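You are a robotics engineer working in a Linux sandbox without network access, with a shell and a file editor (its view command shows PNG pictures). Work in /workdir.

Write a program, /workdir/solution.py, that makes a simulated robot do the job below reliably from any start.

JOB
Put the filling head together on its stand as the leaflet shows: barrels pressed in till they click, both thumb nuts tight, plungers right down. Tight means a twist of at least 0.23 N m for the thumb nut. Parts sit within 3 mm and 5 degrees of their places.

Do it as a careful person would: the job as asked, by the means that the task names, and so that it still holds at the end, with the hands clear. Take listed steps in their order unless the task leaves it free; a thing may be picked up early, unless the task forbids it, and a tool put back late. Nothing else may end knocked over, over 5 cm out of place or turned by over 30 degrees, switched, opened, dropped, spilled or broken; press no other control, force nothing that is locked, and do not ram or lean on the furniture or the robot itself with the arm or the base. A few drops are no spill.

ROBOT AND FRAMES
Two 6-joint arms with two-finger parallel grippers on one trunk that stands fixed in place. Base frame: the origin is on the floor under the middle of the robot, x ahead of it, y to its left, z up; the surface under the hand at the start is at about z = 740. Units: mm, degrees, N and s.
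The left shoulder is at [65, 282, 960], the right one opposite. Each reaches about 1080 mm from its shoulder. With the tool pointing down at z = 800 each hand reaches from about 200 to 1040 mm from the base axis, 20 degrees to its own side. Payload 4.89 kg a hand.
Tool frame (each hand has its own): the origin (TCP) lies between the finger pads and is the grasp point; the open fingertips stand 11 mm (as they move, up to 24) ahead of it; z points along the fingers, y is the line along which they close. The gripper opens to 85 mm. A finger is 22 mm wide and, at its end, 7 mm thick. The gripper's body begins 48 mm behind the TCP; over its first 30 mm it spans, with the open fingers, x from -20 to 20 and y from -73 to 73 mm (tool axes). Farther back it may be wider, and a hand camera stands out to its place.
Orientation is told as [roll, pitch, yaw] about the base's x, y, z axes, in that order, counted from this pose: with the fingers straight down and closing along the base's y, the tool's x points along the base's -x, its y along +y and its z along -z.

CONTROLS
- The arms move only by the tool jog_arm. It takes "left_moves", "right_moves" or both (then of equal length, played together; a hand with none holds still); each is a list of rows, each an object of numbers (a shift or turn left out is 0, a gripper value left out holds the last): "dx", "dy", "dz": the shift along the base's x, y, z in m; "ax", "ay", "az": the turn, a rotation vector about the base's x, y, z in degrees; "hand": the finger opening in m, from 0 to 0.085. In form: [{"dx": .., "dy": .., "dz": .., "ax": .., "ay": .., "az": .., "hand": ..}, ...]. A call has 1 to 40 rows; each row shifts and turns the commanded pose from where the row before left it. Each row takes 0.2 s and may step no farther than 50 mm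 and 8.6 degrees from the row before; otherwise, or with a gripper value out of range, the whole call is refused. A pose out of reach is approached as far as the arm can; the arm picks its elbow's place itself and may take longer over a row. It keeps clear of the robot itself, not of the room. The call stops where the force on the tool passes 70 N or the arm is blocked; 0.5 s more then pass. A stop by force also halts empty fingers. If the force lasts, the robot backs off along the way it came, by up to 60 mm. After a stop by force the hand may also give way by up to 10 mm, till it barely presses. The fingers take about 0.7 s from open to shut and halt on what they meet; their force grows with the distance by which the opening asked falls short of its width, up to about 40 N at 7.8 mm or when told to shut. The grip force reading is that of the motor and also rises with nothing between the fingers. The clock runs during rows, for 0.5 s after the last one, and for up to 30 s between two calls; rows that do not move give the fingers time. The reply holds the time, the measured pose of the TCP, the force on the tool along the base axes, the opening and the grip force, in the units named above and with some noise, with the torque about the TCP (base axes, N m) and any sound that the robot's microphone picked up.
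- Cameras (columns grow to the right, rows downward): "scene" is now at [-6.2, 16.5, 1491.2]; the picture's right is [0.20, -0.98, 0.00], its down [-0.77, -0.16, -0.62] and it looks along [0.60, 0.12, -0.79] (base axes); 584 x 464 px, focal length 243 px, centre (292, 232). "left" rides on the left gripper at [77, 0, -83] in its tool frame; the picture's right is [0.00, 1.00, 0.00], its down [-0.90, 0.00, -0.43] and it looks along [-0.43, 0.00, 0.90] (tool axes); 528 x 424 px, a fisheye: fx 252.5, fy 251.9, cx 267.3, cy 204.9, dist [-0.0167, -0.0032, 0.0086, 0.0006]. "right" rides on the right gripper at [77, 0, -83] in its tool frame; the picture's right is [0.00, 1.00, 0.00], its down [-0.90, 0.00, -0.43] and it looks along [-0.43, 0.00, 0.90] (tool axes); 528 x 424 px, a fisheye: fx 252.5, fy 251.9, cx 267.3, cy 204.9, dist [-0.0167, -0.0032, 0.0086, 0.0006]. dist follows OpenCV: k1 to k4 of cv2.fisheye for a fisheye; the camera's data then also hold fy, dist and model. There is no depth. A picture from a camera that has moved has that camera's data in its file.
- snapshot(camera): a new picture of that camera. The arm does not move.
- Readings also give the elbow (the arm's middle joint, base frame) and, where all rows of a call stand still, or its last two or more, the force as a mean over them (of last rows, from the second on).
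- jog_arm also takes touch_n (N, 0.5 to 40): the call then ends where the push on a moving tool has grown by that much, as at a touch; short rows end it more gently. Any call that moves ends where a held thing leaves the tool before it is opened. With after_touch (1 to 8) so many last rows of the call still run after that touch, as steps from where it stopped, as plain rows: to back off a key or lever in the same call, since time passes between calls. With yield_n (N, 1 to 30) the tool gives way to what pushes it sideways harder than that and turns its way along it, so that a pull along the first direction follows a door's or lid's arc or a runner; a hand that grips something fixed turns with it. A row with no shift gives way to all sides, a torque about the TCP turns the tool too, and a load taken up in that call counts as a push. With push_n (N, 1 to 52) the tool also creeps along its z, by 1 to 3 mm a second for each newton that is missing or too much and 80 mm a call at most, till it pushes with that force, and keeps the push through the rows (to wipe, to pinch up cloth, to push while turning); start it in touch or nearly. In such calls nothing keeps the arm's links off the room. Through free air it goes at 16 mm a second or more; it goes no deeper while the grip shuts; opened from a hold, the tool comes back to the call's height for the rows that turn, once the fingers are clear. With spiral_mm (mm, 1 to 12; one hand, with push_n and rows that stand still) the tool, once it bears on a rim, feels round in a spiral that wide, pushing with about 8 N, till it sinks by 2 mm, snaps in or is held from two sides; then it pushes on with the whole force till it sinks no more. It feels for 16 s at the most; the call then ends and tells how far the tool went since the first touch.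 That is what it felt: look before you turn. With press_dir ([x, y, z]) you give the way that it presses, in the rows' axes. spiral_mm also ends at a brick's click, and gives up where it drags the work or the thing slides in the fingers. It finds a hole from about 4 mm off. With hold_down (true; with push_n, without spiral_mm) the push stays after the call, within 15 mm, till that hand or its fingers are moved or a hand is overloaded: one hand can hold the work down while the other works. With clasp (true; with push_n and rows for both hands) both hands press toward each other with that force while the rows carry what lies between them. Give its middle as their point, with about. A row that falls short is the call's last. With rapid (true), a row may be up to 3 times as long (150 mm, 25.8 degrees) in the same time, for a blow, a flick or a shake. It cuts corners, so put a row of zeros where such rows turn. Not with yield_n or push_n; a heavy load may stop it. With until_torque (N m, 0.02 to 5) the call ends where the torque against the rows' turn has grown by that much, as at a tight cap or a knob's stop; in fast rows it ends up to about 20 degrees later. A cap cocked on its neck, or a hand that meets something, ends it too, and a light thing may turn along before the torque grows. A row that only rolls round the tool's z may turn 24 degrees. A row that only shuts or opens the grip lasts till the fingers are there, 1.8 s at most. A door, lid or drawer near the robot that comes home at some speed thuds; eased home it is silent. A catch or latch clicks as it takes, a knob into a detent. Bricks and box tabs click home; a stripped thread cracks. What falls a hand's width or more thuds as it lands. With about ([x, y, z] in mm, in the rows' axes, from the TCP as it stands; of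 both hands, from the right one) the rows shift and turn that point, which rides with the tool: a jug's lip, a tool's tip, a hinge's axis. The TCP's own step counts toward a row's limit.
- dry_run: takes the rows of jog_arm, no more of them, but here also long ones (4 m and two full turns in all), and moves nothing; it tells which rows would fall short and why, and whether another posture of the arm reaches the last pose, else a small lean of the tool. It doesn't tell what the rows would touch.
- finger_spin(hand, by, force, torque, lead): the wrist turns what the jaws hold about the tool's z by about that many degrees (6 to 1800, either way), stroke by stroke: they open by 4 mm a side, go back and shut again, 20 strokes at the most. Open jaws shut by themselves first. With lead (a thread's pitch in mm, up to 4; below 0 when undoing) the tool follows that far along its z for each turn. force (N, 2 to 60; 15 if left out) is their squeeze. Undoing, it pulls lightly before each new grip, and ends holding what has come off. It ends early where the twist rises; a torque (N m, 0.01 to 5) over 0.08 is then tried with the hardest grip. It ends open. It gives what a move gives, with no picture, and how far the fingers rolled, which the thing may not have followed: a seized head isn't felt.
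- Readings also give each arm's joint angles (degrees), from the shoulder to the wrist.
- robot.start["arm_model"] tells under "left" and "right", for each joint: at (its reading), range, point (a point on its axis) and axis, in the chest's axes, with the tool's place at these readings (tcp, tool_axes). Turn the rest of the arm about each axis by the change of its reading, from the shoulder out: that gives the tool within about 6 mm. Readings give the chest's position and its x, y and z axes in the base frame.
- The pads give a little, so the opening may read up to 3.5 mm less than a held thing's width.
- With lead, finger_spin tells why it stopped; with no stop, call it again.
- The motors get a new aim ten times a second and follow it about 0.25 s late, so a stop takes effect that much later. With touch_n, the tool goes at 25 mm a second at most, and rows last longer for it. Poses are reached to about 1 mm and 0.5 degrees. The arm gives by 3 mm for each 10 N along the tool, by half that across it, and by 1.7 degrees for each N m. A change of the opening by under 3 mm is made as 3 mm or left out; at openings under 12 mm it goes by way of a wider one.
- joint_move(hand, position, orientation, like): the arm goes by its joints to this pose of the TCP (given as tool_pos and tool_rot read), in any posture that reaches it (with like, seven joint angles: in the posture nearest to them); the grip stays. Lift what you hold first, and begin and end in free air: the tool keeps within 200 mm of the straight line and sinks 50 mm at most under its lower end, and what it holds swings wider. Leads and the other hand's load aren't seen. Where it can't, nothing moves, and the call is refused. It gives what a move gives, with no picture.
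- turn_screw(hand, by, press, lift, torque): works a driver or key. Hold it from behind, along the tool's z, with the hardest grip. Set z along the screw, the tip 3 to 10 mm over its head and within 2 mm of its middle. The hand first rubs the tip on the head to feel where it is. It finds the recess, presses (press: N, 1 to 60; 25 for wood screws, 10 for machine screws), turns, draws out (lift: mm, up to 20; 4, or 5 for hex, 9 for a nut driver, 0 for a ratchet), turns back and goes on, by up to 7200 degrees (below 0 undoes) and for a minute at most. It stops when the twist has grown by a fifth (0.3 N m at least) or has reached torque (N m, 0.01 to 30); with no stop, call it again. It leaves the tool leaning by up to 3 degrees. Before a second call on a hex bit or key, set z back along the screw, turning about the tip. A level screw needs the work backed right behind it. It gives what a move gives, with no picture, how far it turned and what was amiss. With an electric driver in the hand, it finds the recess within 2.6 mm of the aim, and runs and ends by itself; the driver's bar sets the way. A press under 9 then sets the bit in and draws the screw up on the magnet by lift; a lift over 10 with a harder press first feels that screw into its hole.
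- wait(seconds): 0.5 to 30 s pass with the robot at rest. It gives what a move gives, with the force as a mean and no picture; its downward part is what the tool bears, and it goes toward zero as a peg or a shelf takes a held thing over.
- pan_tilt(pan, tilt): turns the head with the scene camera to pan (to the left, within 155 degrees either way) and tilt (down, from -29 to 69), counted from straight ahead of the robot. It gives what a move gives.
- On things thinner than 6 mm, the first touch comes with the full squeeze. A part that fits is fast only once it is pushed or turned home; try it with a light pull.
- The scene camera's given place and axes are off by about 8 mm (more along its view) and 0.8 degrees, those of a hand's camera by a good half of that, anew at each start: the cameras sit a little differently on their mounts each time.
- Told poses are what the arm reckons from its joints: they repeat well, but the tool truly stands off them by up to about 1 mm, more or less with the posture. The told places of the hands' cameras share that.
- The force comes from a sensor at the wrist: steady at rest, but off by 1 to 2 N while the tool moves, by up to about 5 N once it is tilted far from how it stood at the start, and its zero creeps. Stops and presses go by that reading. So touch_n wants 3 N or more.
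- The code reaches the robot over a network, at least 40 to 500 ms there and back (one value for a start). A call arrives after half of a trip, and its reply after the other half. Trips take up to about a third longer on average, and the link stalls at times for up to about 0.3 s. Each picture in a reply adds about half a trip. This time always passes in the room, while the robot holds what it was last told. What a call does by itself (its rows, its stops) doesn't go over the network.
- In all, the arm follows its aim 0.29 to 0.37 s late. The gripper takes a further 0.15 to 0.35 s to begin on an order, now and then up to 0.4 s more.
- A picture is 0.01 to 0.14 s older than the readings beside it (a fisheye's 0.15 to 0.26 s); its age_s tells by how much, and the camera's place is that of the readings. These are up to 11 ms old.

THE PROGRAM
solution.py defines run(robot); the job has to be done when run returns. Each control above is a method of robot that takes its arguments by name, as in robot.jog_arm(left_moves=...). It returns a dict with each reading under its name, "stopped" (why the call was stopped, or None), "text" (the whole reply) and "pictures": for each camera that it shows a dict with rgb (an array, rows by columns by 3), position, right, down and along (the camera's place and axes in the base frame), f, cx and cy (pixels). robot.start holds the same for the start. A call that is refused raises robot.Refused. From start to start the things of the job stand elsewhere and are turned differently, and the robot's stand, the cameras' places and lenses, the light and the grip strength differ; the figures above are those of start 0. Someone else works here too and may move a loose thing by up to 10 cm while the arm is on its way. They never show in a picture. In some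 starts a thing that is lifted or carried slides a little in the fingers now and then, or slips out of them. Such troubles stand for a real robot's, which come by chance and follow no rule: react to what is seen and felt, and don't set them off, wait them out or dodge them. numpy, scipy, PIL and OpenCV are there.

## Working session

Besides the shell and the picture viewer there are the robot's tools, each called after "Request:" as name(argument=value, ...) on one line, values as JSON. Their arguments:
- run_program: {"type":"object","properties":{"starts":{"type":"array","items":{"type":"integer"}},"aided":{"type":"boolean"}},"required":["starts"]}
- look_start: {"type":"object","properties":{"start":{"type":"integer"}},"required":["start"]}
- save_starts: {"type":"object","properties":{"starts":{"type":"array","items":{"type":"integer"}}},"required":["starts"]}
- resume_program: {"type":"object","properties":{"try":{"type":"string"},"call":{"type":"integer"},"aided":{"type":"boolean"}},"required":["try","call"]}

Start 0 reads:
clock: 0.0
left_tool_pos: [472.4, 301.6, 1141.7]
left_tool_rot: [0.0, 0.0, 0.0]
left_ft_force: [0.0, 0.0, 0.0]
left_torque: [0.0, 0.0, 0.0]
left_width: 85.3
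left_finger_force: 0.0
left_joint angles: [-2.2, -11.4, 0.0, 100.4, 89.0, 90.0, -2.2]
left_elbow: [-24.1, 410.0, 1376.9]
right_tool_pos: [550.4, -108.3, 1104.8]
right_tool_rot: [0.0, -0.1, 0.0]
right_ft_force: [0.0, 0.0, 0.0]
right_torque: [0.0, 0.0, 0.0]
right_width: 85.3
right_finger_force: 0.0
right_joint angles: [19.1, 10.1, 0.0, 84.5, 94.7, 90.0, 19.1]
right_elbow: [128.1, -388.9, 1377.9]
chest position: [-0.0, 0.1, 960.0]
chest axes: [[1.0, 0.0, 0.0], [0.0, 1.0, 0.0], [0.0, 0.0, 1.0]]
head pan, tilt: [11.7, 52.0]
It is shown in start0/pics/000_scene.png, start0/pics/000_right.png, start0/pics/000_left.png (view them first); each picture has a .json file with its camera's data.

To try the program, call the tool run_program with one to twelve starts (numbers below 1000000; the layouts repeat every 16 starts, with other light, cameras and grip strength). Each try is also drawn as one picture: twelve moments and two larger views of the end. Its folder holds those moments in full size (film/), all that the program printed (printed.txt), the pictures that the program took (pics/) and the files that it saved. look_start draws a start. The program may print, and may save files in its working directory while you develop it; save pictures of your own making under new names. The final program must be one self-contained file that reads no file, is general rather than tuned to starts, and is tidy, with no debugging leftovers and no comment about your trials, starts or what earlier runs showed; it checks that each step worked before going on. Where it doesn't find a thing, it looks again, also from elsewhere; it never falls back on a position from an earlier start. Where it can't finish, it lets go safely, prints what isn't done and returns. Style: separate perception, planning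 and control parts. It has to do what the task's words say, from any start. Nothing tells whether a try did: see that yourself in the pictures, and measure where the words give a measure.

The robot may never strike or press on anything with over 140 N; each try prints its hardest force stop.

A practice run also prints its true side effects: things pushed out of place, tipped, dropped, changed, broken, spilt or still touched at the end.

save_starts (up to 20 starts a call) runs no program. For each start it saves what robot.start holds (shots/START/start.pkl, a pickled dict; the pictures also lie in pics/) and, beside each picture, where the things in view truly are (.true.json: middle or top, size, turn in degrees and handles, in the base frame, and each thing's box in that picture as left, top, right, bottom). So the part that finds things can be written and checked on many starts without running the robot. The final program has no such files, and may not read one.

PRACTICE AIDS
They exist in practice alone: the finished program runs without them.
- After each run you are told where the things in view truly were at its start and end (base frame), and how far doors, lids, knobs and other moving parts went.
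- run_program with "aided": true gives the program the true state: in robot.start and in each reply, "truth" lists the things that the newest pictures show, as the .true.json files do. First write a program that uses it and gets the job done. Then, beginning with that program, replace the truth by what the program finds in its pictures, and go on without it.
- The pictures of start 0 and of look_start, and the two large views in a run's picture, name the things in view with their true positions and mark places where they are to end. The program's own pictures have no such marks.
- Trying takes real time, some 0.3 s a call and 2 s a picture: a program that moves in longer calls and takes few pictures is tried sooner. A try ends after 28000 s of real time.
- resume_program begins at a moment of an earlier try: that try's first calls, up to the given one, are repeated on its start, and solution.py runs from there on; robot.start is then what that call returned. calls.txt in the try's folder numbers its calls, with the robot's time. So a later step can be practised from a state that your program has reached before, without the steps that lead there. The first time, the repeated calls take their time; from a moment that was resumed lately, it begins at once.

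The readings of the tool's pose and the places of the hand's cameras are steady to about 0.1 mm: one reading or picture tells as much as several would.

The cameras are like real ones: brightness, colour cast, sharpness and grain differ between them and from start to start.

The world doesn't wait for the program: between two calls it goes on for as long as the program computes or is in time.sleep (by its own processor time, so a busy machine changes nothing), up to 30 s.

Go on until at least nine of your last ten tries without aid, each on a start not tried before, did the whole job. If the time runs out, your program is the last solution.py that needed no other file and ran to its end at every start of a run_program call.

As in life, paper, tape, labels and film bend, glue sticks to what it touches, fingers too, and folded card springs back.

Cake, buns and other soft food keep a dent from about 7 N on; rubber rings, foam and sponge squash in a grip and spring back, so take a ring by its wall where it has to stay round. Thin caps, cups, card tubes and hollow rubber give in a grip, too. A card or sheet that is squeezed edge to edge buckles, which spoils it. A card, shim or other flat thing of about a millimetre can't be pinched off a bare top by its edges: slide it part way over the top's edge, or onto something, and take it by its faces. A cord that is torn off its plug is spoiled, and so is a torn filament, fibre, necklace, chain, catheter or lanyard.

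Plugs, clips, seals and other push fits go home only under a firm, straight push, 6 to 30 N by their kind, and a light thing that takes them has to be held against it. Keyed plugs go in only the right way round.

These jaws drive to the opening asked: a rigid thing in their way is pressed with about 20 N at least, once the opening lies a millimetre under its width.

```bash
cd /workdir; ls -laR . | head -50; cat start0/pics/*.json; nproc; free -g; python3 -c "import numpy, scipy, cv2, PIL; print(numpy.__version__, scipy.__version__, cv2.__version__, PIL.__version__)"; python3 --version
```

```text
.:
total 16
drwxr-xr-x  4 agent agent 4096 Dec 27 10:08 .
drwxr-xr-x 22 root  root  4096 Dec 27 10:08 ..
drwxr-xr-x  2 agent agent 4096 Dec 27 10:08 pics
drwxr-xr-x  3 agent agent 4096 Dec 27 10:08 start0

./pics:
total 8
drwxr-xr-x 2 agent agent 4096 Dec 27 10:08 .
drwxr-xr-x 4 agent agent 4096 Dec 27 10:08 ..

./start0:
total 12
drwxr-xr-x 3 agent agent 4096 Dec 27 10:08 .
drwxr-xr-x 4 agent agent 4096 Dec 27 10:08 ..
drwxr-xr-x 2 agent agent 4096 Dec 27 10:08 pics

./start0/pics:
total 1096
drwxr-xr-x 2 agent agent   4096 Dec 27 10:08 .
drwxr-xr-x 3 agent agent   4096 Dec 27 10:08 ..
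-rw-r--r-- 1 agent agent    264 Jan  1  1970 000_left.json
-rw-r--r-- 1 agent agent 327692 Jan  1  1970 000_left.png
-rw-r--r-- 1 agent agent    272 Jan  1  1970 000_right.json
-rw-r--r-- 1 agent agent 361529 Jan  1  1970 000_right.png
-rw-r--r-- 1 agent agent    194 Jan  1  1970 000_scene.json
-rw-r--r-- 1 agent agent 404900 Jan  1  1970 000_scene.png
{"position": [394.6, 301.2, 1226.6], "right": [0.0, 1.0, -0.0008], "down": [0.9028, 0.0003, 0.43], "along": [0.43, -0.0007, -0.9028], "f": 252.5, "cx": 267.3, "cy": 204.9, "fy": 251.9, "dist": [-0.0167, -0.0032, 0.0086, 0.0006], "model": "fisheye", "age_s": 0.219}{"position": [472.8, -108.8, 1187.4], "right": [-0.0002, 1.0, -0.0007], "down": [0.9026, 0.0005, 0.4305], "along": [0.4305, -0.0006, -0.9026], "f": 252.5, "cx": 267.3, "cy": 204.9, "fy": 251.9, "dist": [-0.0167, -0.0032, 0.0086, 0.0006], "model": "fisheye", "age_s": 0.21}{"position": [-6.2, 16.5, 1491.2], "right": [0.2024, -0.9793, 0.0], "down": [-0.7718, -0.1595, -0.6155], "along": [0.6028, 0.1245, -0.7881], "f": 243.1, "cx": 292.0, "cy": 232.0, "age_s": 0.095}2
               total        used        free      shared  buff/cache   available
Mem:               3           0           3           0           0           3
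Swap:              0           0           0
2.3.5 1.16.1 4.12.0 12.3.0
Python 3.13.15
```

View /workdir/start0/pics/000_scene.png

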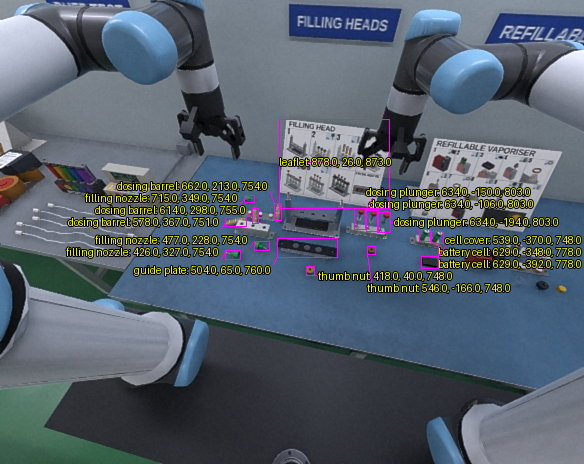

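View /workdir/start0/pics/000_right.png

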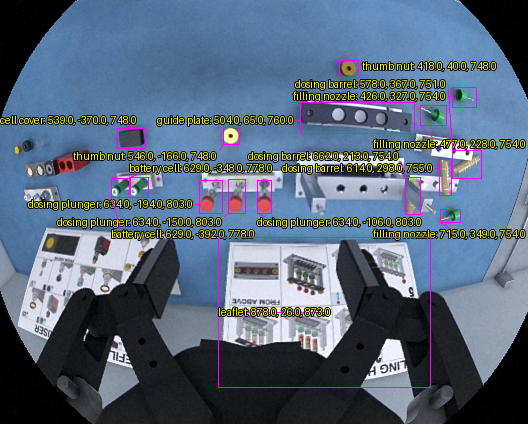

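View /workdir/start0/pics/000_left.png

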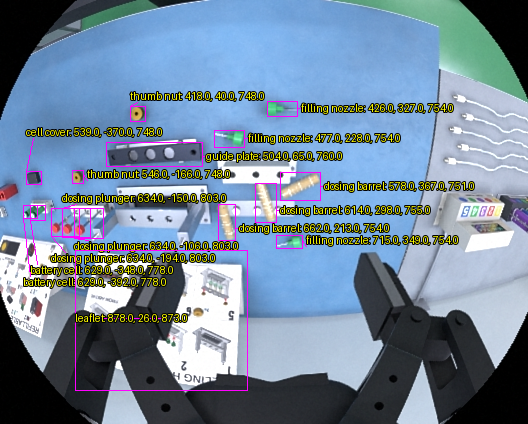

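Request:
save_starts(starts=[0,1,2,3,4,5,6,7,8,9,10,11,12,13,14,15])

```text
shots/0: start.pkl, pics/000_scene.true.json, pics/000_right.true.json, pics/000_left.true.json
shots/1: start.pkl, pics/000_scene.true.json, pics/000_right.true.json, pics/000_left.true.json
shots/2: start.pkl, pics/000_scene.true.json, pics/000_right.true.json, pics/000_left.true.json
shots/3: start.pkl, pics/000_scene.true.json, pics/000_right.true.json, pics/000_left.true.json
shots/4: start.pkl, pics/000_scene.true.json, pics/000_right.true.json, pics/000_left.true.json
shots/5: start.pkl, pics/000_scene.true.json, pics/000_right.true.json, pics/000_left.true.json
shots/6: start.pkl, pics/000_scene.true.json, pics/000_right.true.json, pics/000_left.true.json
shots/7: start.pkl, pics/000_scene.true.json, pics/000_right.true.json, pics/000_left.true.json
shots/8: start.pkl, pics/000_scene.true.json, pics/000_right.true.json, pics/000_left.true.json
shots/9: start.pkl, pics/000_scene.true.json, pics/000_right.true.json, pics/000_left.true.json
shots/10: start.pkl, pics/000_scene.true.json, pics/000_right.true.json, pics/000_left.true.json
shots/11: start.pkl, pics/000_scene.true.json, pics/000_right.true.json, pics/000_left.true.json
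shots/12: start.pkl, pics/000_scene.true.json, pics/000_right.true.json, pics/000_left.true.json
shots/13: start.pkl, pics/000_scene.true.json, pics/000_right.true.json, pics/000_left.true.json
shots/14: start.pkl, pics/000_scene.true.json, pics/000_right.true.json, pics/000_left.true.json
shots/15: start.pkl, pics/000_scene.true.json, pics/000_right.true.json, pics/000_left.true.json
```

```bash
cd /workdir; ls -R shots/0; cat shots/0/pics/000_scene.true.json; echo; python3 -c "
import pickle
s=pickle.load(open('shots/0/start.pkl','rb'))
for k,v in s.items():
    if k=='pictures':
        for c,p in v.items(): print(c,{a:(b.shape if a=='rgb' else b) for a,b in p.items()})
    else: print(k,':',v)
"
```

```text
shots/0:
pics
start.pkl

shots/0/pics:
000_left.json
000_left.png
000_left.true.json
000_right.json
000_right.png
000_right.true.json
000_scene.json
000_scene.png
000_scene.true.json
{"time_s": 0.0, "things": [{"name": "filling nozzle", "centre": [426.0, 327.0, 754.0], "size": [28.0, 28.0, 54.0], "yaw": 89.0, "tilt": 89, "foot_top_z": [739.0, 768.0], "box": [225, 250, 240, 259]}, {"name": "dosing plunger", "centre": [634.0, -106.0, 803.0], "size": [22.0, 22.0, 114.0], "yaw": -90.0, "tilt": 0, "foot_top_z": [746.0, 860.0], "box": [354, 208, 365, 229]}, {"name": "filling nozzle", "centre": [477.0, 228.0, 754.0], "size": [28.0, 28.0, 54.0], "yaw": -102.0, "tilt": 89, "foot_top_z": [739.0, 768.0], "box": [254, 241, 269, 250]}, {"name": "dosing plunger", "centre": [634.0, -150.0, 803.0], "size": [22.0, 22.0, 114.0], "yaw": -90.0, "tilt": 0, "foot_top_z": [746.0, 860.0], "box": [366, 210, 378, 231]}, {"name": "filling nozzle", "centre": [715.0, 349.0, 754.0], "size": [28.0, 28.0, 54.0], "yaw": -73.0, "tilt": 89, "foot_top_z": [739.0, 768.0], "box": [244, 195, 254, 202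]}, {"name": "dosing plunger", "centre": [634.0, -194.0, 803.0], "size": [22.0, 22.0, 114.0], "yaw": -90.0, "tilt": 0, "foot_top_z": [746.0, 860.0], "box": [377, 212, 390, 232]}, {"name": "guide plate", "centre": [504.0, 65.0, 760.0], "size": [216.0, 36.0, 8.0], "yaw": -90.0, "tilt": 0, "foot_top_z": [756.0, 764.0], "box": [277, 238, 337, 257]}, {"name": "dosing barrel", "centre": [578.0, 367.0, 751.0], "size": [22.0, 22.0, 80.0], "yaw": -150.0, "tilt": 90, "foot_top_z": [740.0, 762.0], "box": [225, 217, 246, 226]}, {"name": "dosing barrel", "centre": [614.0, 298.0, 755.0], "size": [22.0, 22.0, 80.0], "yaw": 164.0, "tilt": 84, "foot_top_z": [739.0, 770.0], "box": [252, 208, 258, 223]}, {"name": "dosing barrel", "centre": [662.0, 213.0, 754.0], "size": [22.0, 22.0, 80.0], "yaw": 7.0, "tilt": 95, "foot_top_z": [740.0, 768.0], "box": [274, 203, 281, 220]}, {"name": "thumb nut", "centre": [418.0, 40.0, 748.0], "size": [28.0, 28.0, 17.0], "yaw": 92.0, "tilt": 0, "foot_top_z": [740.0, 757.0], "box": [306, 266, 314, 275]}, {"name": "thumb nut", "centre": [546.0, -166.0, 748.0], "size": [28.0, 28.0, 17.0], "yaw": -134.0, "tilt": 0, "foot_top_z": [740.0, 757.0], "box": [367, 246, 375, 254]}, {"name": "battery cell", "centre": [629.0, -348.0, 778.0], "size": [18.0, 18.0, 65.0], "yaw": -90.0, "tilt": 0, "foot_top_z": [746.0, 811.0], "box": [419, 229, 430, 241]}, {"name": "battery cell", "centre": [629.0, -392.0, 778.0], "size": [18.0, 18.0, 65.0], "yaw": -90.0, "tilt": 0, "foot_top_z": [746.0, 811.0], "box": [431, 231, 443, 243]}, {"name": "cell cover", "centre": [539.0, -370.0, 748.0], "size": [51.0, 32.0, 16.0], "yaw": -90.0, "tilt": 0, "foot_top_z": [740.0, 756.0], "box": [421, 256, 438, 268]}, {"name": "leaflet", "centre": [878.0, 26.0, 873.0], "size": [420.0, 193.0, 265.0], "yaw":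 -92.0, "tilt": 0, "foot_top_z": [740.0, 1005.0], "box": [279, 119, 389, 208]}]}
stopped : None
text : clock: 0.0
left_tool_pos: [472.4, 301.6, 1141.7]
left_tool_rot: [0.0, 0.0, 0.0]
left_ft_force: [0.0, 0.0, 0.0]
left_torque: [0.0, 0.0, 0.0]
left_width: 85.3
left_finger_force: 0.0
left_joint angles: [-2.2, -11.4, 0.0, 100.4, 89.0, 90.0, -2.2]
left_elbow: [-24.1, 410.0, 1376.9]
right_tool_pos: [550.4, -108.3, 1104.8]
right_tool_rot: [0.0, -0.1, 0.0]
right_ft_force: [0.0, 0.0, 0.0]
right_torque: [0.0, 0.0, 0.0]
right_width: 85.3
right_finger_force: 0.0
right_joint angles: [19.1, 10.1, 0.0, 84.5, 94.7, 90.0, 19.1]
right_elbow: [128.1, -388.9, 1377.9]
chest position: [-0.0, 0.1, 960.0]
chest axes: [[1.0, 0.0, 0.0], [0.0, 1.0, 0.0], [0.0, 0.0, 1.0]]
head pan, tilt: [11.7, 52.0]
clock : 0.0
left_tool_pos : [472.4, 301.6, 1141.7]
left_tool_rot : [0.0, 0.0, 0.0]
left_ft_force : [0.0, 0.0, 0.0]
left_torque : [0.0, 0.0, 0.0]
left_width : 85.3
left_finger_force : 0.0
left_joint angles : [-2.2, -11.4, 0.0, 100.4, 89.0, 90.0, -2.2]
left_elbow : [-24.1, 410.0, 1376.9]
right_tool_pos : [550.4, -108.3, 1104.8]
right_tool_rot : [0.0, -0.1, 0.0]
right_ft_force : [0.0, 0.0, 0.0]
right_torque : [0.0, 0.0, 0.0]
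right_width : 85.3
right_finger_force : 0.0
right_joint angles : [19.1, 10.1, 0.0, 84.5, 94.7, 90.0, 19.1]
right_elbow : [128.1, -388.9, 1377.9]
chest position : [-0.0, 0.1, 960.0]
chest axes : [[1.0, 0.0, 0.0], [0.0, 1.0, 0.0], [0.0, 0.0, 1.0]]
head pan, tilt : [11.7, 52.0]
scene {'position': array([  -6.2,   16.5, 1491.2]), 'right': array([ 0.2024, -0.9793,  0.    ]), 'down': array([-0.7718, -0.1595, -0.6155]), 'along': array([ 0.6028,  0.1245, -0.7881]), 'f': 243.1, 'cx': 292.0, 'cy': 232.0, 'age_s': 0.095, 'rgb': (464, 584, 3)}
right {'position': array([ 472.8, -108.8, 1187.4]), 'right': array([-2.e-04,  1.e+00, -7.e-04]), 'down': array([9.026e-01, 5.000e-04, 4.305e-01]), 'along': array([ 4.305e-01, -6.000e-04, -9.026e-01]), 'f': 252.5, 'cx': 267.3, 'cy': 204.9, 'fy': 251.9, 'dist': array([-0.0167, -0.0032,  0.0086,  0.0006]), 'model': 'fisheye', 'age_s': 0.21, 'rgb': (424, 528, 3)}
left {'position': array([ 394.6,  301.2, 1226.6]), 'right': array([ 0.e+00,  1.e+00, -8.e-04]), 'down': array([9.028e-01, 3.000e-04, 4.300e-01]), 'along': array([ 4.300e-01, -7.000e-04, -9.028e-01]), 'f': 252.5, 'cx': 267.3, 'cy': 204.9, 'fy': 251.9, 'dist': array([-0.0167, -0.0032,  0.0086,  0.0006]), 'model': 'fisheye', 'age_s': 0.219, 'rgb': (424, 528, 3)}
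arm_model : {'left': {'at': [-2.19, -11.44, 0.0, 100.4, 88.98, 89.98, -2.2], 'range': [[-170.0, 170.0], [-95.0, 112.0], [0.0, 0.0], [2.0, 164.0], [-66.0, 273.0], [-170.0, 170.0], [-175.0, 175.0]], 'point': [[60.0, 420.0, 0.0], [65.3, 282.1, 0.0], [65.3, 282.1, 0.0], [-24.0, 409.8, 416.6], [367.7, 424.8, 423.7], [372.5, 297.9, 423.7], [472.5, 301.6, 323.7]], 'axis': [[0.0, 0.0, -1.0], [-0.0382, 0.9993, 0.0], [0.0, 0.0, 0.0], [-0.0382, 0.9993, 0.0], [0.0382, -0.9993, 0.0], [0.9993, 0.0382, 0.0004], [-0.0004, 0.0003, 1.0]], 'slides': [False, False, False, False, False, False, False], 'tcp': [472.6, 301.6, 181.7], 'tool_axes': [[-1.0, 0.0002, -0.0004], [0.0002, 1.0, -0.0003], [0.0004, -0.0003, -1.0]]}, 'right': {'at': [19.12, 10.08, 0.0, 84.54, 94.67, 90.02, 19.1], 'range': [[-170.0, 170.0], [-95.0, 112.0], [0.0, 0.0], [2.0, 164.0], [-66.0, 273.0], [-170.0, 170.0], [-175.0, 175.0]], 'point': [[60.0, -420.0, 0.0], [14.8, -289.6, 0.0], [14.8, -289.6, 0.0], [128.0, -389.0, 418.4], [497.2, -261.1, 386.8], [455.6, -141.1, 386.8], [550.2, -108.3, 286.9]], 'axis': [[0.0, 0.0, 1.0], [-0.3275, 0.9449, 0.0], [0.0, 0.0, 0.0], [-0.3275, 0.9449, 0.0], [0.3275, -0.9449, 0.0], [-0.9449, -0.3275, -0.0008], [0.0009, -0.0001, -1.0]], 'slides': [False, False, False, False, False, False, False], 'tcp': [550.3, -108.4, 144.9], 'tool_axes': [[-1.0, -0.0002, -0.0009], [-0.0002, 1.0, -0.0001], [0.0009, -0.0001, -1.0]]}}
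```

```bash
cd /workdir; mkdir -p tmp; python3 -c "
import pickle,cv2,numpy as np
ims=[]
for i in range(16):
    s=pickle.load(open(f'shots/{i}/start.pkl','rb'))
    im=s['pictures']['scene']['rgb'][:,:,::-1].copy()
    cv2.putText(im,str(i),(10,30),0,1,(0,255,255),2)
    ims.append(im)
for k in range(4):
    g=np.vstack([np.hstack(ims[4*k:4*k+2]),np.hstack(ims[4*k+2:4*k+4])])
    cv2.imwrite(f'tmp/sc{k}.png',cv2.resize(g,None,fx=1.5,fy=1.5,interpolation=cv2.INTER_CUBIC))
s=pickle.load(open(f'shots/0/start.pkl','rb'))
im=s['pictures']['scene']['rgb'][:,:,::-1]
cv2.imwrite('tmp/a.png',cv2.resize(im[100:300,200:450],None,fx=5,fy=5,interpolation=cv2.INTER_CUBIC))
"
python3 -c "
import json
for i in range(16):
    seen={}
    for c in ['scene','left','right']:
        for t in json.load(open(f'shots/{i}/pics/000_{c}.true.json'))['things']:
            seen[(t['name'],tuple(t['centre']))]=t
    print('---',i)
    for k,t in sorted(seen.items()):
        print('  ',t['name'],t['centre'],t['size'],t['yaw'],t['tilt'],t['foot_top_z'], t.get('handles',''))
" > tmp/truths.txt; head -120 tmp/truths.txt
```

```text
--- 0
   battery cell [629.0, -392.0, 778.0] [18.0, 18.0, 65.0] -90.0 0 [746.0, 811.0] 
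   battery cell [629.0, -348.0, 778.0] [18.0, 18.0, 65.0] -90.0 0 [746.0, 811.0] 
   cell cover [539.0, -370.0, 748.0] [51.0, 32.0, 16.0] -90.0 0 [740.0, 756.0] 
   dosing barrel [578.0, 367.0, 751.0] [22.0, 22.0, 80.0] -150.0 90 [740.0, 762.0] 
   dosing barrel [614.0, 298.0, 755.0] [22.0, 22.0, 80.0] 164.0 84 [739.0, 770.0] 
   dosing barrel [662.0, 213.0, 754.0] [22.0, 22.0, 80.0] 7.0 95 [740.0, 768.0] 
   dosing plunger [634.0, -194.0, 803.0] [22.0, 22.0, 114.0] -90.0 0 [746.0, 860.0] 
   dosing plunger [634.0, -150.0, 803.0] [22.0, 22.0, 114.0] -90.0 0 [746.0, 860.0] 
   dosing plunger [634.0, -106.0, 803.0] [22.0, 22.0, 114.0] -90.0 0 [746.0, 860.0] 
   filling nozzle [426.0, 327.0, 754.0] [28.0, 28.0, 54.0] 89.0 89 [739.0, 768.0] 
   filling nozzle [477.0, 228.0, 754.0] [28.0, 28.0, 54.0] -102.0 89 [739.0, 768.0] 
   filling nozzle [715.0, 349.0, 754.0] [28.0, 28.0, 54.0] -73.0 89 [739.0, 768.0] 
   guide plate [504.0, 65.0, 760.0] [216.0, 36.0, 8.0] -90.0 0 [756.0, 764.0] 
   leaflet [878.0, 26.0, 873.0] [420.0, 193.0, 265.0] -92.0 0 [740.0, 1005.0] 
   thumb nut [418.0, 40.0, 748.0] [28.0, 28.0, 17.0] 92.0 0 [740.0, 757.0] 
   thumb nut [546.0, -166.0, 748.0] [28.0, 28.0, 17.0] -134.0 0 [740.0, 757.0] 
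--- 1
   battery cell [629.0, -442.0, 778.0] [18.0, 18.0, 65.0] -90.0 0 [746.0, 811.0] 
   battery cell [629.0, -398.0, 778.0] [18.0, 18.0, 65.0] -90.0 0 [746.0, 811.0] 
   cell cover [539.0, -420.0, 748.0] [51.0, 32.0, 16.0] -90.0 0 [740.0, 756.0] 
   dosing barrel [680.0, 279.0, 752.0] [22.0, 22.0, 80.0] -31.0 88 [737.0, 767.0] 
   dosing barrel [689.0, 212.0, 751.0] [22.0, 22.0, 80.0] 42.0 90 [740.0, 762.0] 
   dosing barrel [717.0, 99.0, 751.0] [22.0, 22.0, 80.0] 82.0 90 [740.0, 762.0] 
   dosing plunger [634.0, -244.0, 803.0] [22.0, 22.0, 114.0] -90.0 0 [746.0, 860.0] 
   dosing plunger [634.0, -200.0, 803.0] [22.0, 22.0, 114.0] -90.0 0 [746.0, 860.0] 
   dosing plunger [634.0, -156.0, 803.0] [22.0, 22.0, 114.0] -90.0 0 [746.0, 860.0] 
   filling nozzle [432.0, 219.0, 754.0] [28.0, 28.0, 54.0] 89.0 89 [739.0, 768.0] 
   filling nozzle [622.0, 177.0, 751.0] [28.0, 28.0, 54.0] 40.0 78 [729.0, 773.0] 
   filling nozzle [717.0, 156.0, 754.0] [28.0, 28.0, 54.0] -160.0 89 [739.0, 768.0] 
   guide plate [504.0, 15.0, 760.0] [216.0, 36.0, 8.0] -90.0 0 [756.0, 764.0] 
   leaflet [877.0, -16.0, 873.0] [420.0, 193.0, 265.0] -91.0 0 [740.0, 1005.0] 
   thumb nut [425.0, -168.0, 748.0] [28.0, 28.0, 17.0] 41.0 0 [740.0, 757.0] 
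   thumb nut [546.0, -165.0, 748.0] [28.0, 28.0, 17.0] -55.0 0 [740.0, 757.0] 
--- 2
   battery cell [729.0, -442.0, 778.0] [18.0, 18.0, 65.0] -90.0 0 [746.0, 811.0] 
   battery cell [729.0, -398.0, 778.0] [18.0, 18.0, 65.0] -90.0 0 [746.0, 811.0] 
   cell cover [639.0, -420.0, 748.0] [51.0, 32.0, 16.0] -90.0 0 [740.0, 756.0] 
   dosing barrel [691.0, 195.0, 751.0] [22.0, 22.0, 80.0] -11.0 90 [740.0, 762.0] 
   dosing barrel [730.0, 314.0, 754.0] [22.0, 22.0, 80.0] 130.0 95 [740.0, 769.0] 
   dosing barrel [878.0, 270.0, 751.0] [22.0, 22.0, 80.0] -29.0 90 [740.0, 762.0] 
   dosing plunger [734.0, -244.0, 803.0] [22.0, 22.0, 114.0] -90.0 0 [746.0, 860.0] 
   dosing plunger [734.0, -200.0, 803.0] [22.0, 22.0, 114.0] -90.0 0 [746.0, 860.0] 
   dosing plunger [734.0, -156.0, 803.0] [22.0, 22.0, 114.0] -90.0 0 [746.0, 860.0] 
   filling nozzle [465.0, -66.0, 754.0] [28.0, 28.0, 54.0] 31.0 89 [739.0, 768.0] 
   filling nozzle [534.0, 107.0, 754.0] [28.0, 28.0, 54.0] 71.0 89 [739.0, 768.0] 
   filling nozzle [651.0, 106.0, 754.0] [28.0, 28.0, 54.0] 101.0 89 [739.0, 768.0] 
   guide plate [604.0, 15.0, 760.0] [216.0, 36.0, 8.0] -90.0 0 [756.0, 764.0] 
   thumb nut [515.0, -316.0, 748.0] [28.0, 28.0, 17.0] -122.0 0 [740.0, 757.0] 
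   thumb nut [654.0, -213.0, 748.0] [28.0, 28.0, 17.0] 122.0 0 [740.0, 757.0] 
--- 3
   battery cell [629.0, -442.0, 778.0] [18.0, 18.0, 65.0] -90.0 0 [746.0, 811.0] 
   battery cell [629.0, -398.0, 778.0] [18.0, 18.0, 65.0] -90.0 0 [746.0, 811.0] 
   cell cover [539.0, -420.0, 748.0] [51.0, 32.0, 16.0] -90.0 0 [740.0, 756.0] 
   dosing barrel [675.0, 164.0, 753.0] [22.0, 22.0, 80.0] -63.0 94 [737.0, 769.0] 
   dosing barrel [730.0, 134.0, 751.0] [22.0, 22.0, 80.0] -3.0 90 [740.0, 762.0] 
   dosing barrel [777.0, 271.0, 751.0] [22.0, 22.0, 80.0] 119.0 90 [740.0, 762.0] 
   dosing plunger [634.0, -244.0, 803.0] [22.0, 22.0, 114.0] -90.0 0 [746.0, 860.0] 
   dosing plunger [634.0, -200.0, 803.0] [22.0, 22.0, 114.0] -90.0 0 [746.0, 860.0] 
   dosing plunger [634.0, -156.0, 803.0] [22.0, 22.0, 114.0] -90.0 0 [746.0, 860.0] 
   filling nozzle [413.0, 159.0, 754.0] [28.0, 28.0, 54.0] -99.0 89 [739.0, 768.0] 
   filling nozzle [534.0, -19.0, 750.0] [28.0, 28.0, 54.0] -136.0 72 [723.0, 777.0] 
   filling nozzle [578.0, 280.0, 750.0] [28.0, 28.0, 54.0] 157.0 72 [723.0, 777.0] 
   guide plate [504.0, 15.0, 760.0] [216.0, 36.0, 8.0] -90.0 0 [756.0, 764.0] 
   leaflet [868.0, -5.0, 873.0] [420.0, 193.0, 265.0] -87.0 0 [740.0, 1005.0] 
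   thumb nut [499.0, -343.0, 748.0] [28.0, 28.0, 17.0] -131.0 0 [740.0, 757.0] 
   thumb nut [589.0, -193.0, 748.0] [28.0, 28.0, 17.0] 6.0 0 [740.0, 757.0] 
--- 4
   battery cell [679.0, -448.0, 778.0] [18.0, 18.0, 65.0] -90.0 0 [746.0, 811.0] 
   dosing barrel [684.0, 180.0, 784.0] [22.0, 22.0, 80.0] -90.0 0 [744.0, 824.0] 
   dosing barrel [777.0, 126.0, 751.0] [22.0, 22.0, 80.0] 78.0 90 [740.0, 762.0] 
   dosing barrel [851.0, 177.0, 751.0] [22.0, 22.0, 80.0] -45.0 90 [740.0, 762.0] 
   dosing plunger [684.0, -294.0, 803.0] [22.0, 22.0, 114.0] -90.0 0 [746.0, 860.0] 
   dosing plunger [684.0, -250.0, 803.0] [22.0, 22.0, 114.0] -90.0 0 [746.0, 860.0] 
   dosing plunger [684.0, -206.0, 803.0] [22.0, 22.0, 114.0] -90.0 0 [746.0, 860.0] 
   filling nozzle [417.0, 246.0, 754.0] [28.0, 28.0, 54.0] -8.0 89 [739.0, 768.0] 
   filling nozzle [769.0, -161.0, 754.0] [28.0, 28.0, 54.0] 68.0 89 [739.0, 768.0] 
   filling nozzle [787.0, 73.0, 754.0] [28.0, 28.0, 54.0] 85.0 89 [739.0, 768.0] 
   guide plate [554.0, -35.0, 760.0] [216.0, 36.0, 8.0] -90.0 0 [756.0, 764.0] 
   thumb nut [611.0, -245.0, 748.0] [28.0, 28.0, 17.0] -116.0 0 [740.0, 757.0] 
   thumb nut [611.0, -131.0, 748.0] [28.0, 28.0, 17.0] 168.0 0 [740.0, 757.0] 
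--- 5
   battery cell [679.0, -492.0, 778.0] [18.0, 18.0, 65.0] -90.0 0 [746.0, 811.0] 
   battery cell [679.0, -448.0, 778.0] [18.0, 18.0, 65.0] -90.0 0 [746.0, 811.0] 
   cell cover [589.0, -470.0, 748.0] [51.0, 32.0, 16.0] -90.0 0 [740.0, 756.0] 
   dosing barrel [650.0, 157.0, 751.0] [22.0, 22.0, 80.0] -2.0 90 [740.0, 762.0] 
   dosing barrel [753.0, 106.0, 751.0] [22.0, 22.0, 80.0] 51.0 90 [736.0, 766.0] 
   dosing barrel [894.0, 224.0, 751.0] [22.0, 22.0, 80.0] -50.0 90 [740.0, 762.0] 
   dosing plunger [684.0, -294.0, 803.0] [22.0, 22.0, 114.0] -90.0 0 [746.0, 860.0] 
   dosing plunger [684.0, -250.0, 803.0] [22.0, 22.0, 114.0] -90.0 0 [746.0, 860.0] 
   dosing plunger [684.0, -206.0, 803.0] [22.0, 22.0, 114.0] -90.0 0 [746.0, 860.0] 
   filling nozzle [449.0, 174.0, 754.0] [28.0, 28.0, 54.0] -171.0 89 [739.0, 768.0] 
   filling nozzle [746.0, 194.0, 754.0] [28.0, 28.0, 54.0] 68.0 89 [734.0, 774.0] 
   filling nozzle [768.0, 134.0, 750.0] [28.0, 28.0, 54.0] 57.0 72 [723.0, 777.0] 
   guide plate [554.0, -35.0, 760.0] [216.0, 36.0, 8.0] -90.0 0 [756.0, 764.0] 
   thumb nut [426.0, -197.0, 748.0] [28.0, 28.0, 17.0] 175.0 0 [740.0, 757.0] 
   thumb nut [570.0, -187.0, 748.0] [28.0, 28.0, 17.0] 164.0 0 [740.0, 757.0] 
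--- 6
   battery cell [629.0, -392.0, 778.0] [18.0, 18.0, 65.0] -90.0 0 [746.0, 811.0] 
   battery cell [629.0, -348.0, 778.0] [18.0, 18.0, 65.0] -90.0 0 [746.0, 811.0] 
   cell cover [539.0, -370.0, 748.0] [51.0, 32.0, 16.0] -90.0 0 [740.0, 756.0] 
   dosing barrel [676.0, 339.0, 751.0] [22.0, 22.0, 80.0] 4.0 90 [738.0, 764.0] 
   dosing barrel [689.0, 240.0, 751.0] [22.0, 22.0, 80.0] -2.0 90 [739.0, 763.0] 
   dosing barrel [720.0, 205.0, 751.0] [22.0, 22.0, 80.0] -17.0 90 [736.0, 766.0] 
   dosing plunger [634.0, -194.0, 803.0] [22.0, 22.0, 114.0] -90.0 0 [746.0, 860.0] 
   dosing plunger [634.0, -150.0, 803.0] [22.0, 22.0, 114.0] -90.0 0 [746.0, 860.0] 
   dosing plunger [634.0, -106.0, 803.0] [22.0, 22.0, 114.0] -90.0 0 [746.0, 860.0] 
   filling nozzle [460.0, 264.0, 754.0] [28.0, 28.0, 54.0] 71.0 89 [739.0, 768.0] 
   filling nozzle [638.0, 389.0, 750.0] [28.0, 28.0, 54.0] 109.0 72 [725.0, 774.0] 
   filling nozzle [795.0, 256.0, 754.0] [28.0, 28.0, 54.0] 119.0 89 [739.0, 768.0] 
   guide plate [504.0, 65.0, 760.0] [216.0, 36.0, 8.0] -90.0 0 [756.0, 764.0] 
   leaflet [859.0, -17.0, 873.0] [420.0, 193.0, 265.0] -90.0 0 [740.0, 1005.0] 
   thumb nut [466.0, -176.0, 748.0] [28.0, 28.0, 17.0] 23.0 0 [740.0, 757.0] 
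   thumb nut [499.0, -96.0, 748.0] [28.0, 28.0, 17.0] 40.0 0 [740.0, 757.0] 
--- 7
   battery cell [679.0, -448.0, 778.0] [18.0, 18.0, 65.0] -90.0 0 [746.0, 811.0] 
   dosing barrel [684.0, 136.0, 784.0] [22.0, 22.0, 80.0] -90.0 0 [744.0, 824.0] 
   dosing barrel [749.0, 265.0, 751.0] [22.0, 22.0, 80.0] -139.0 90 [740.0, 762.0] 
   dosing barrel [768.0, 178.0, 751.0] [22.0, 22.0, 80.0] 23.0 90 [740.0, 762.0] 
   dosing plunger [684.0, -294.0, 803.0] [22.0, 22.0, 114.0] -90.0 0 [746.0, 860.0] 
```

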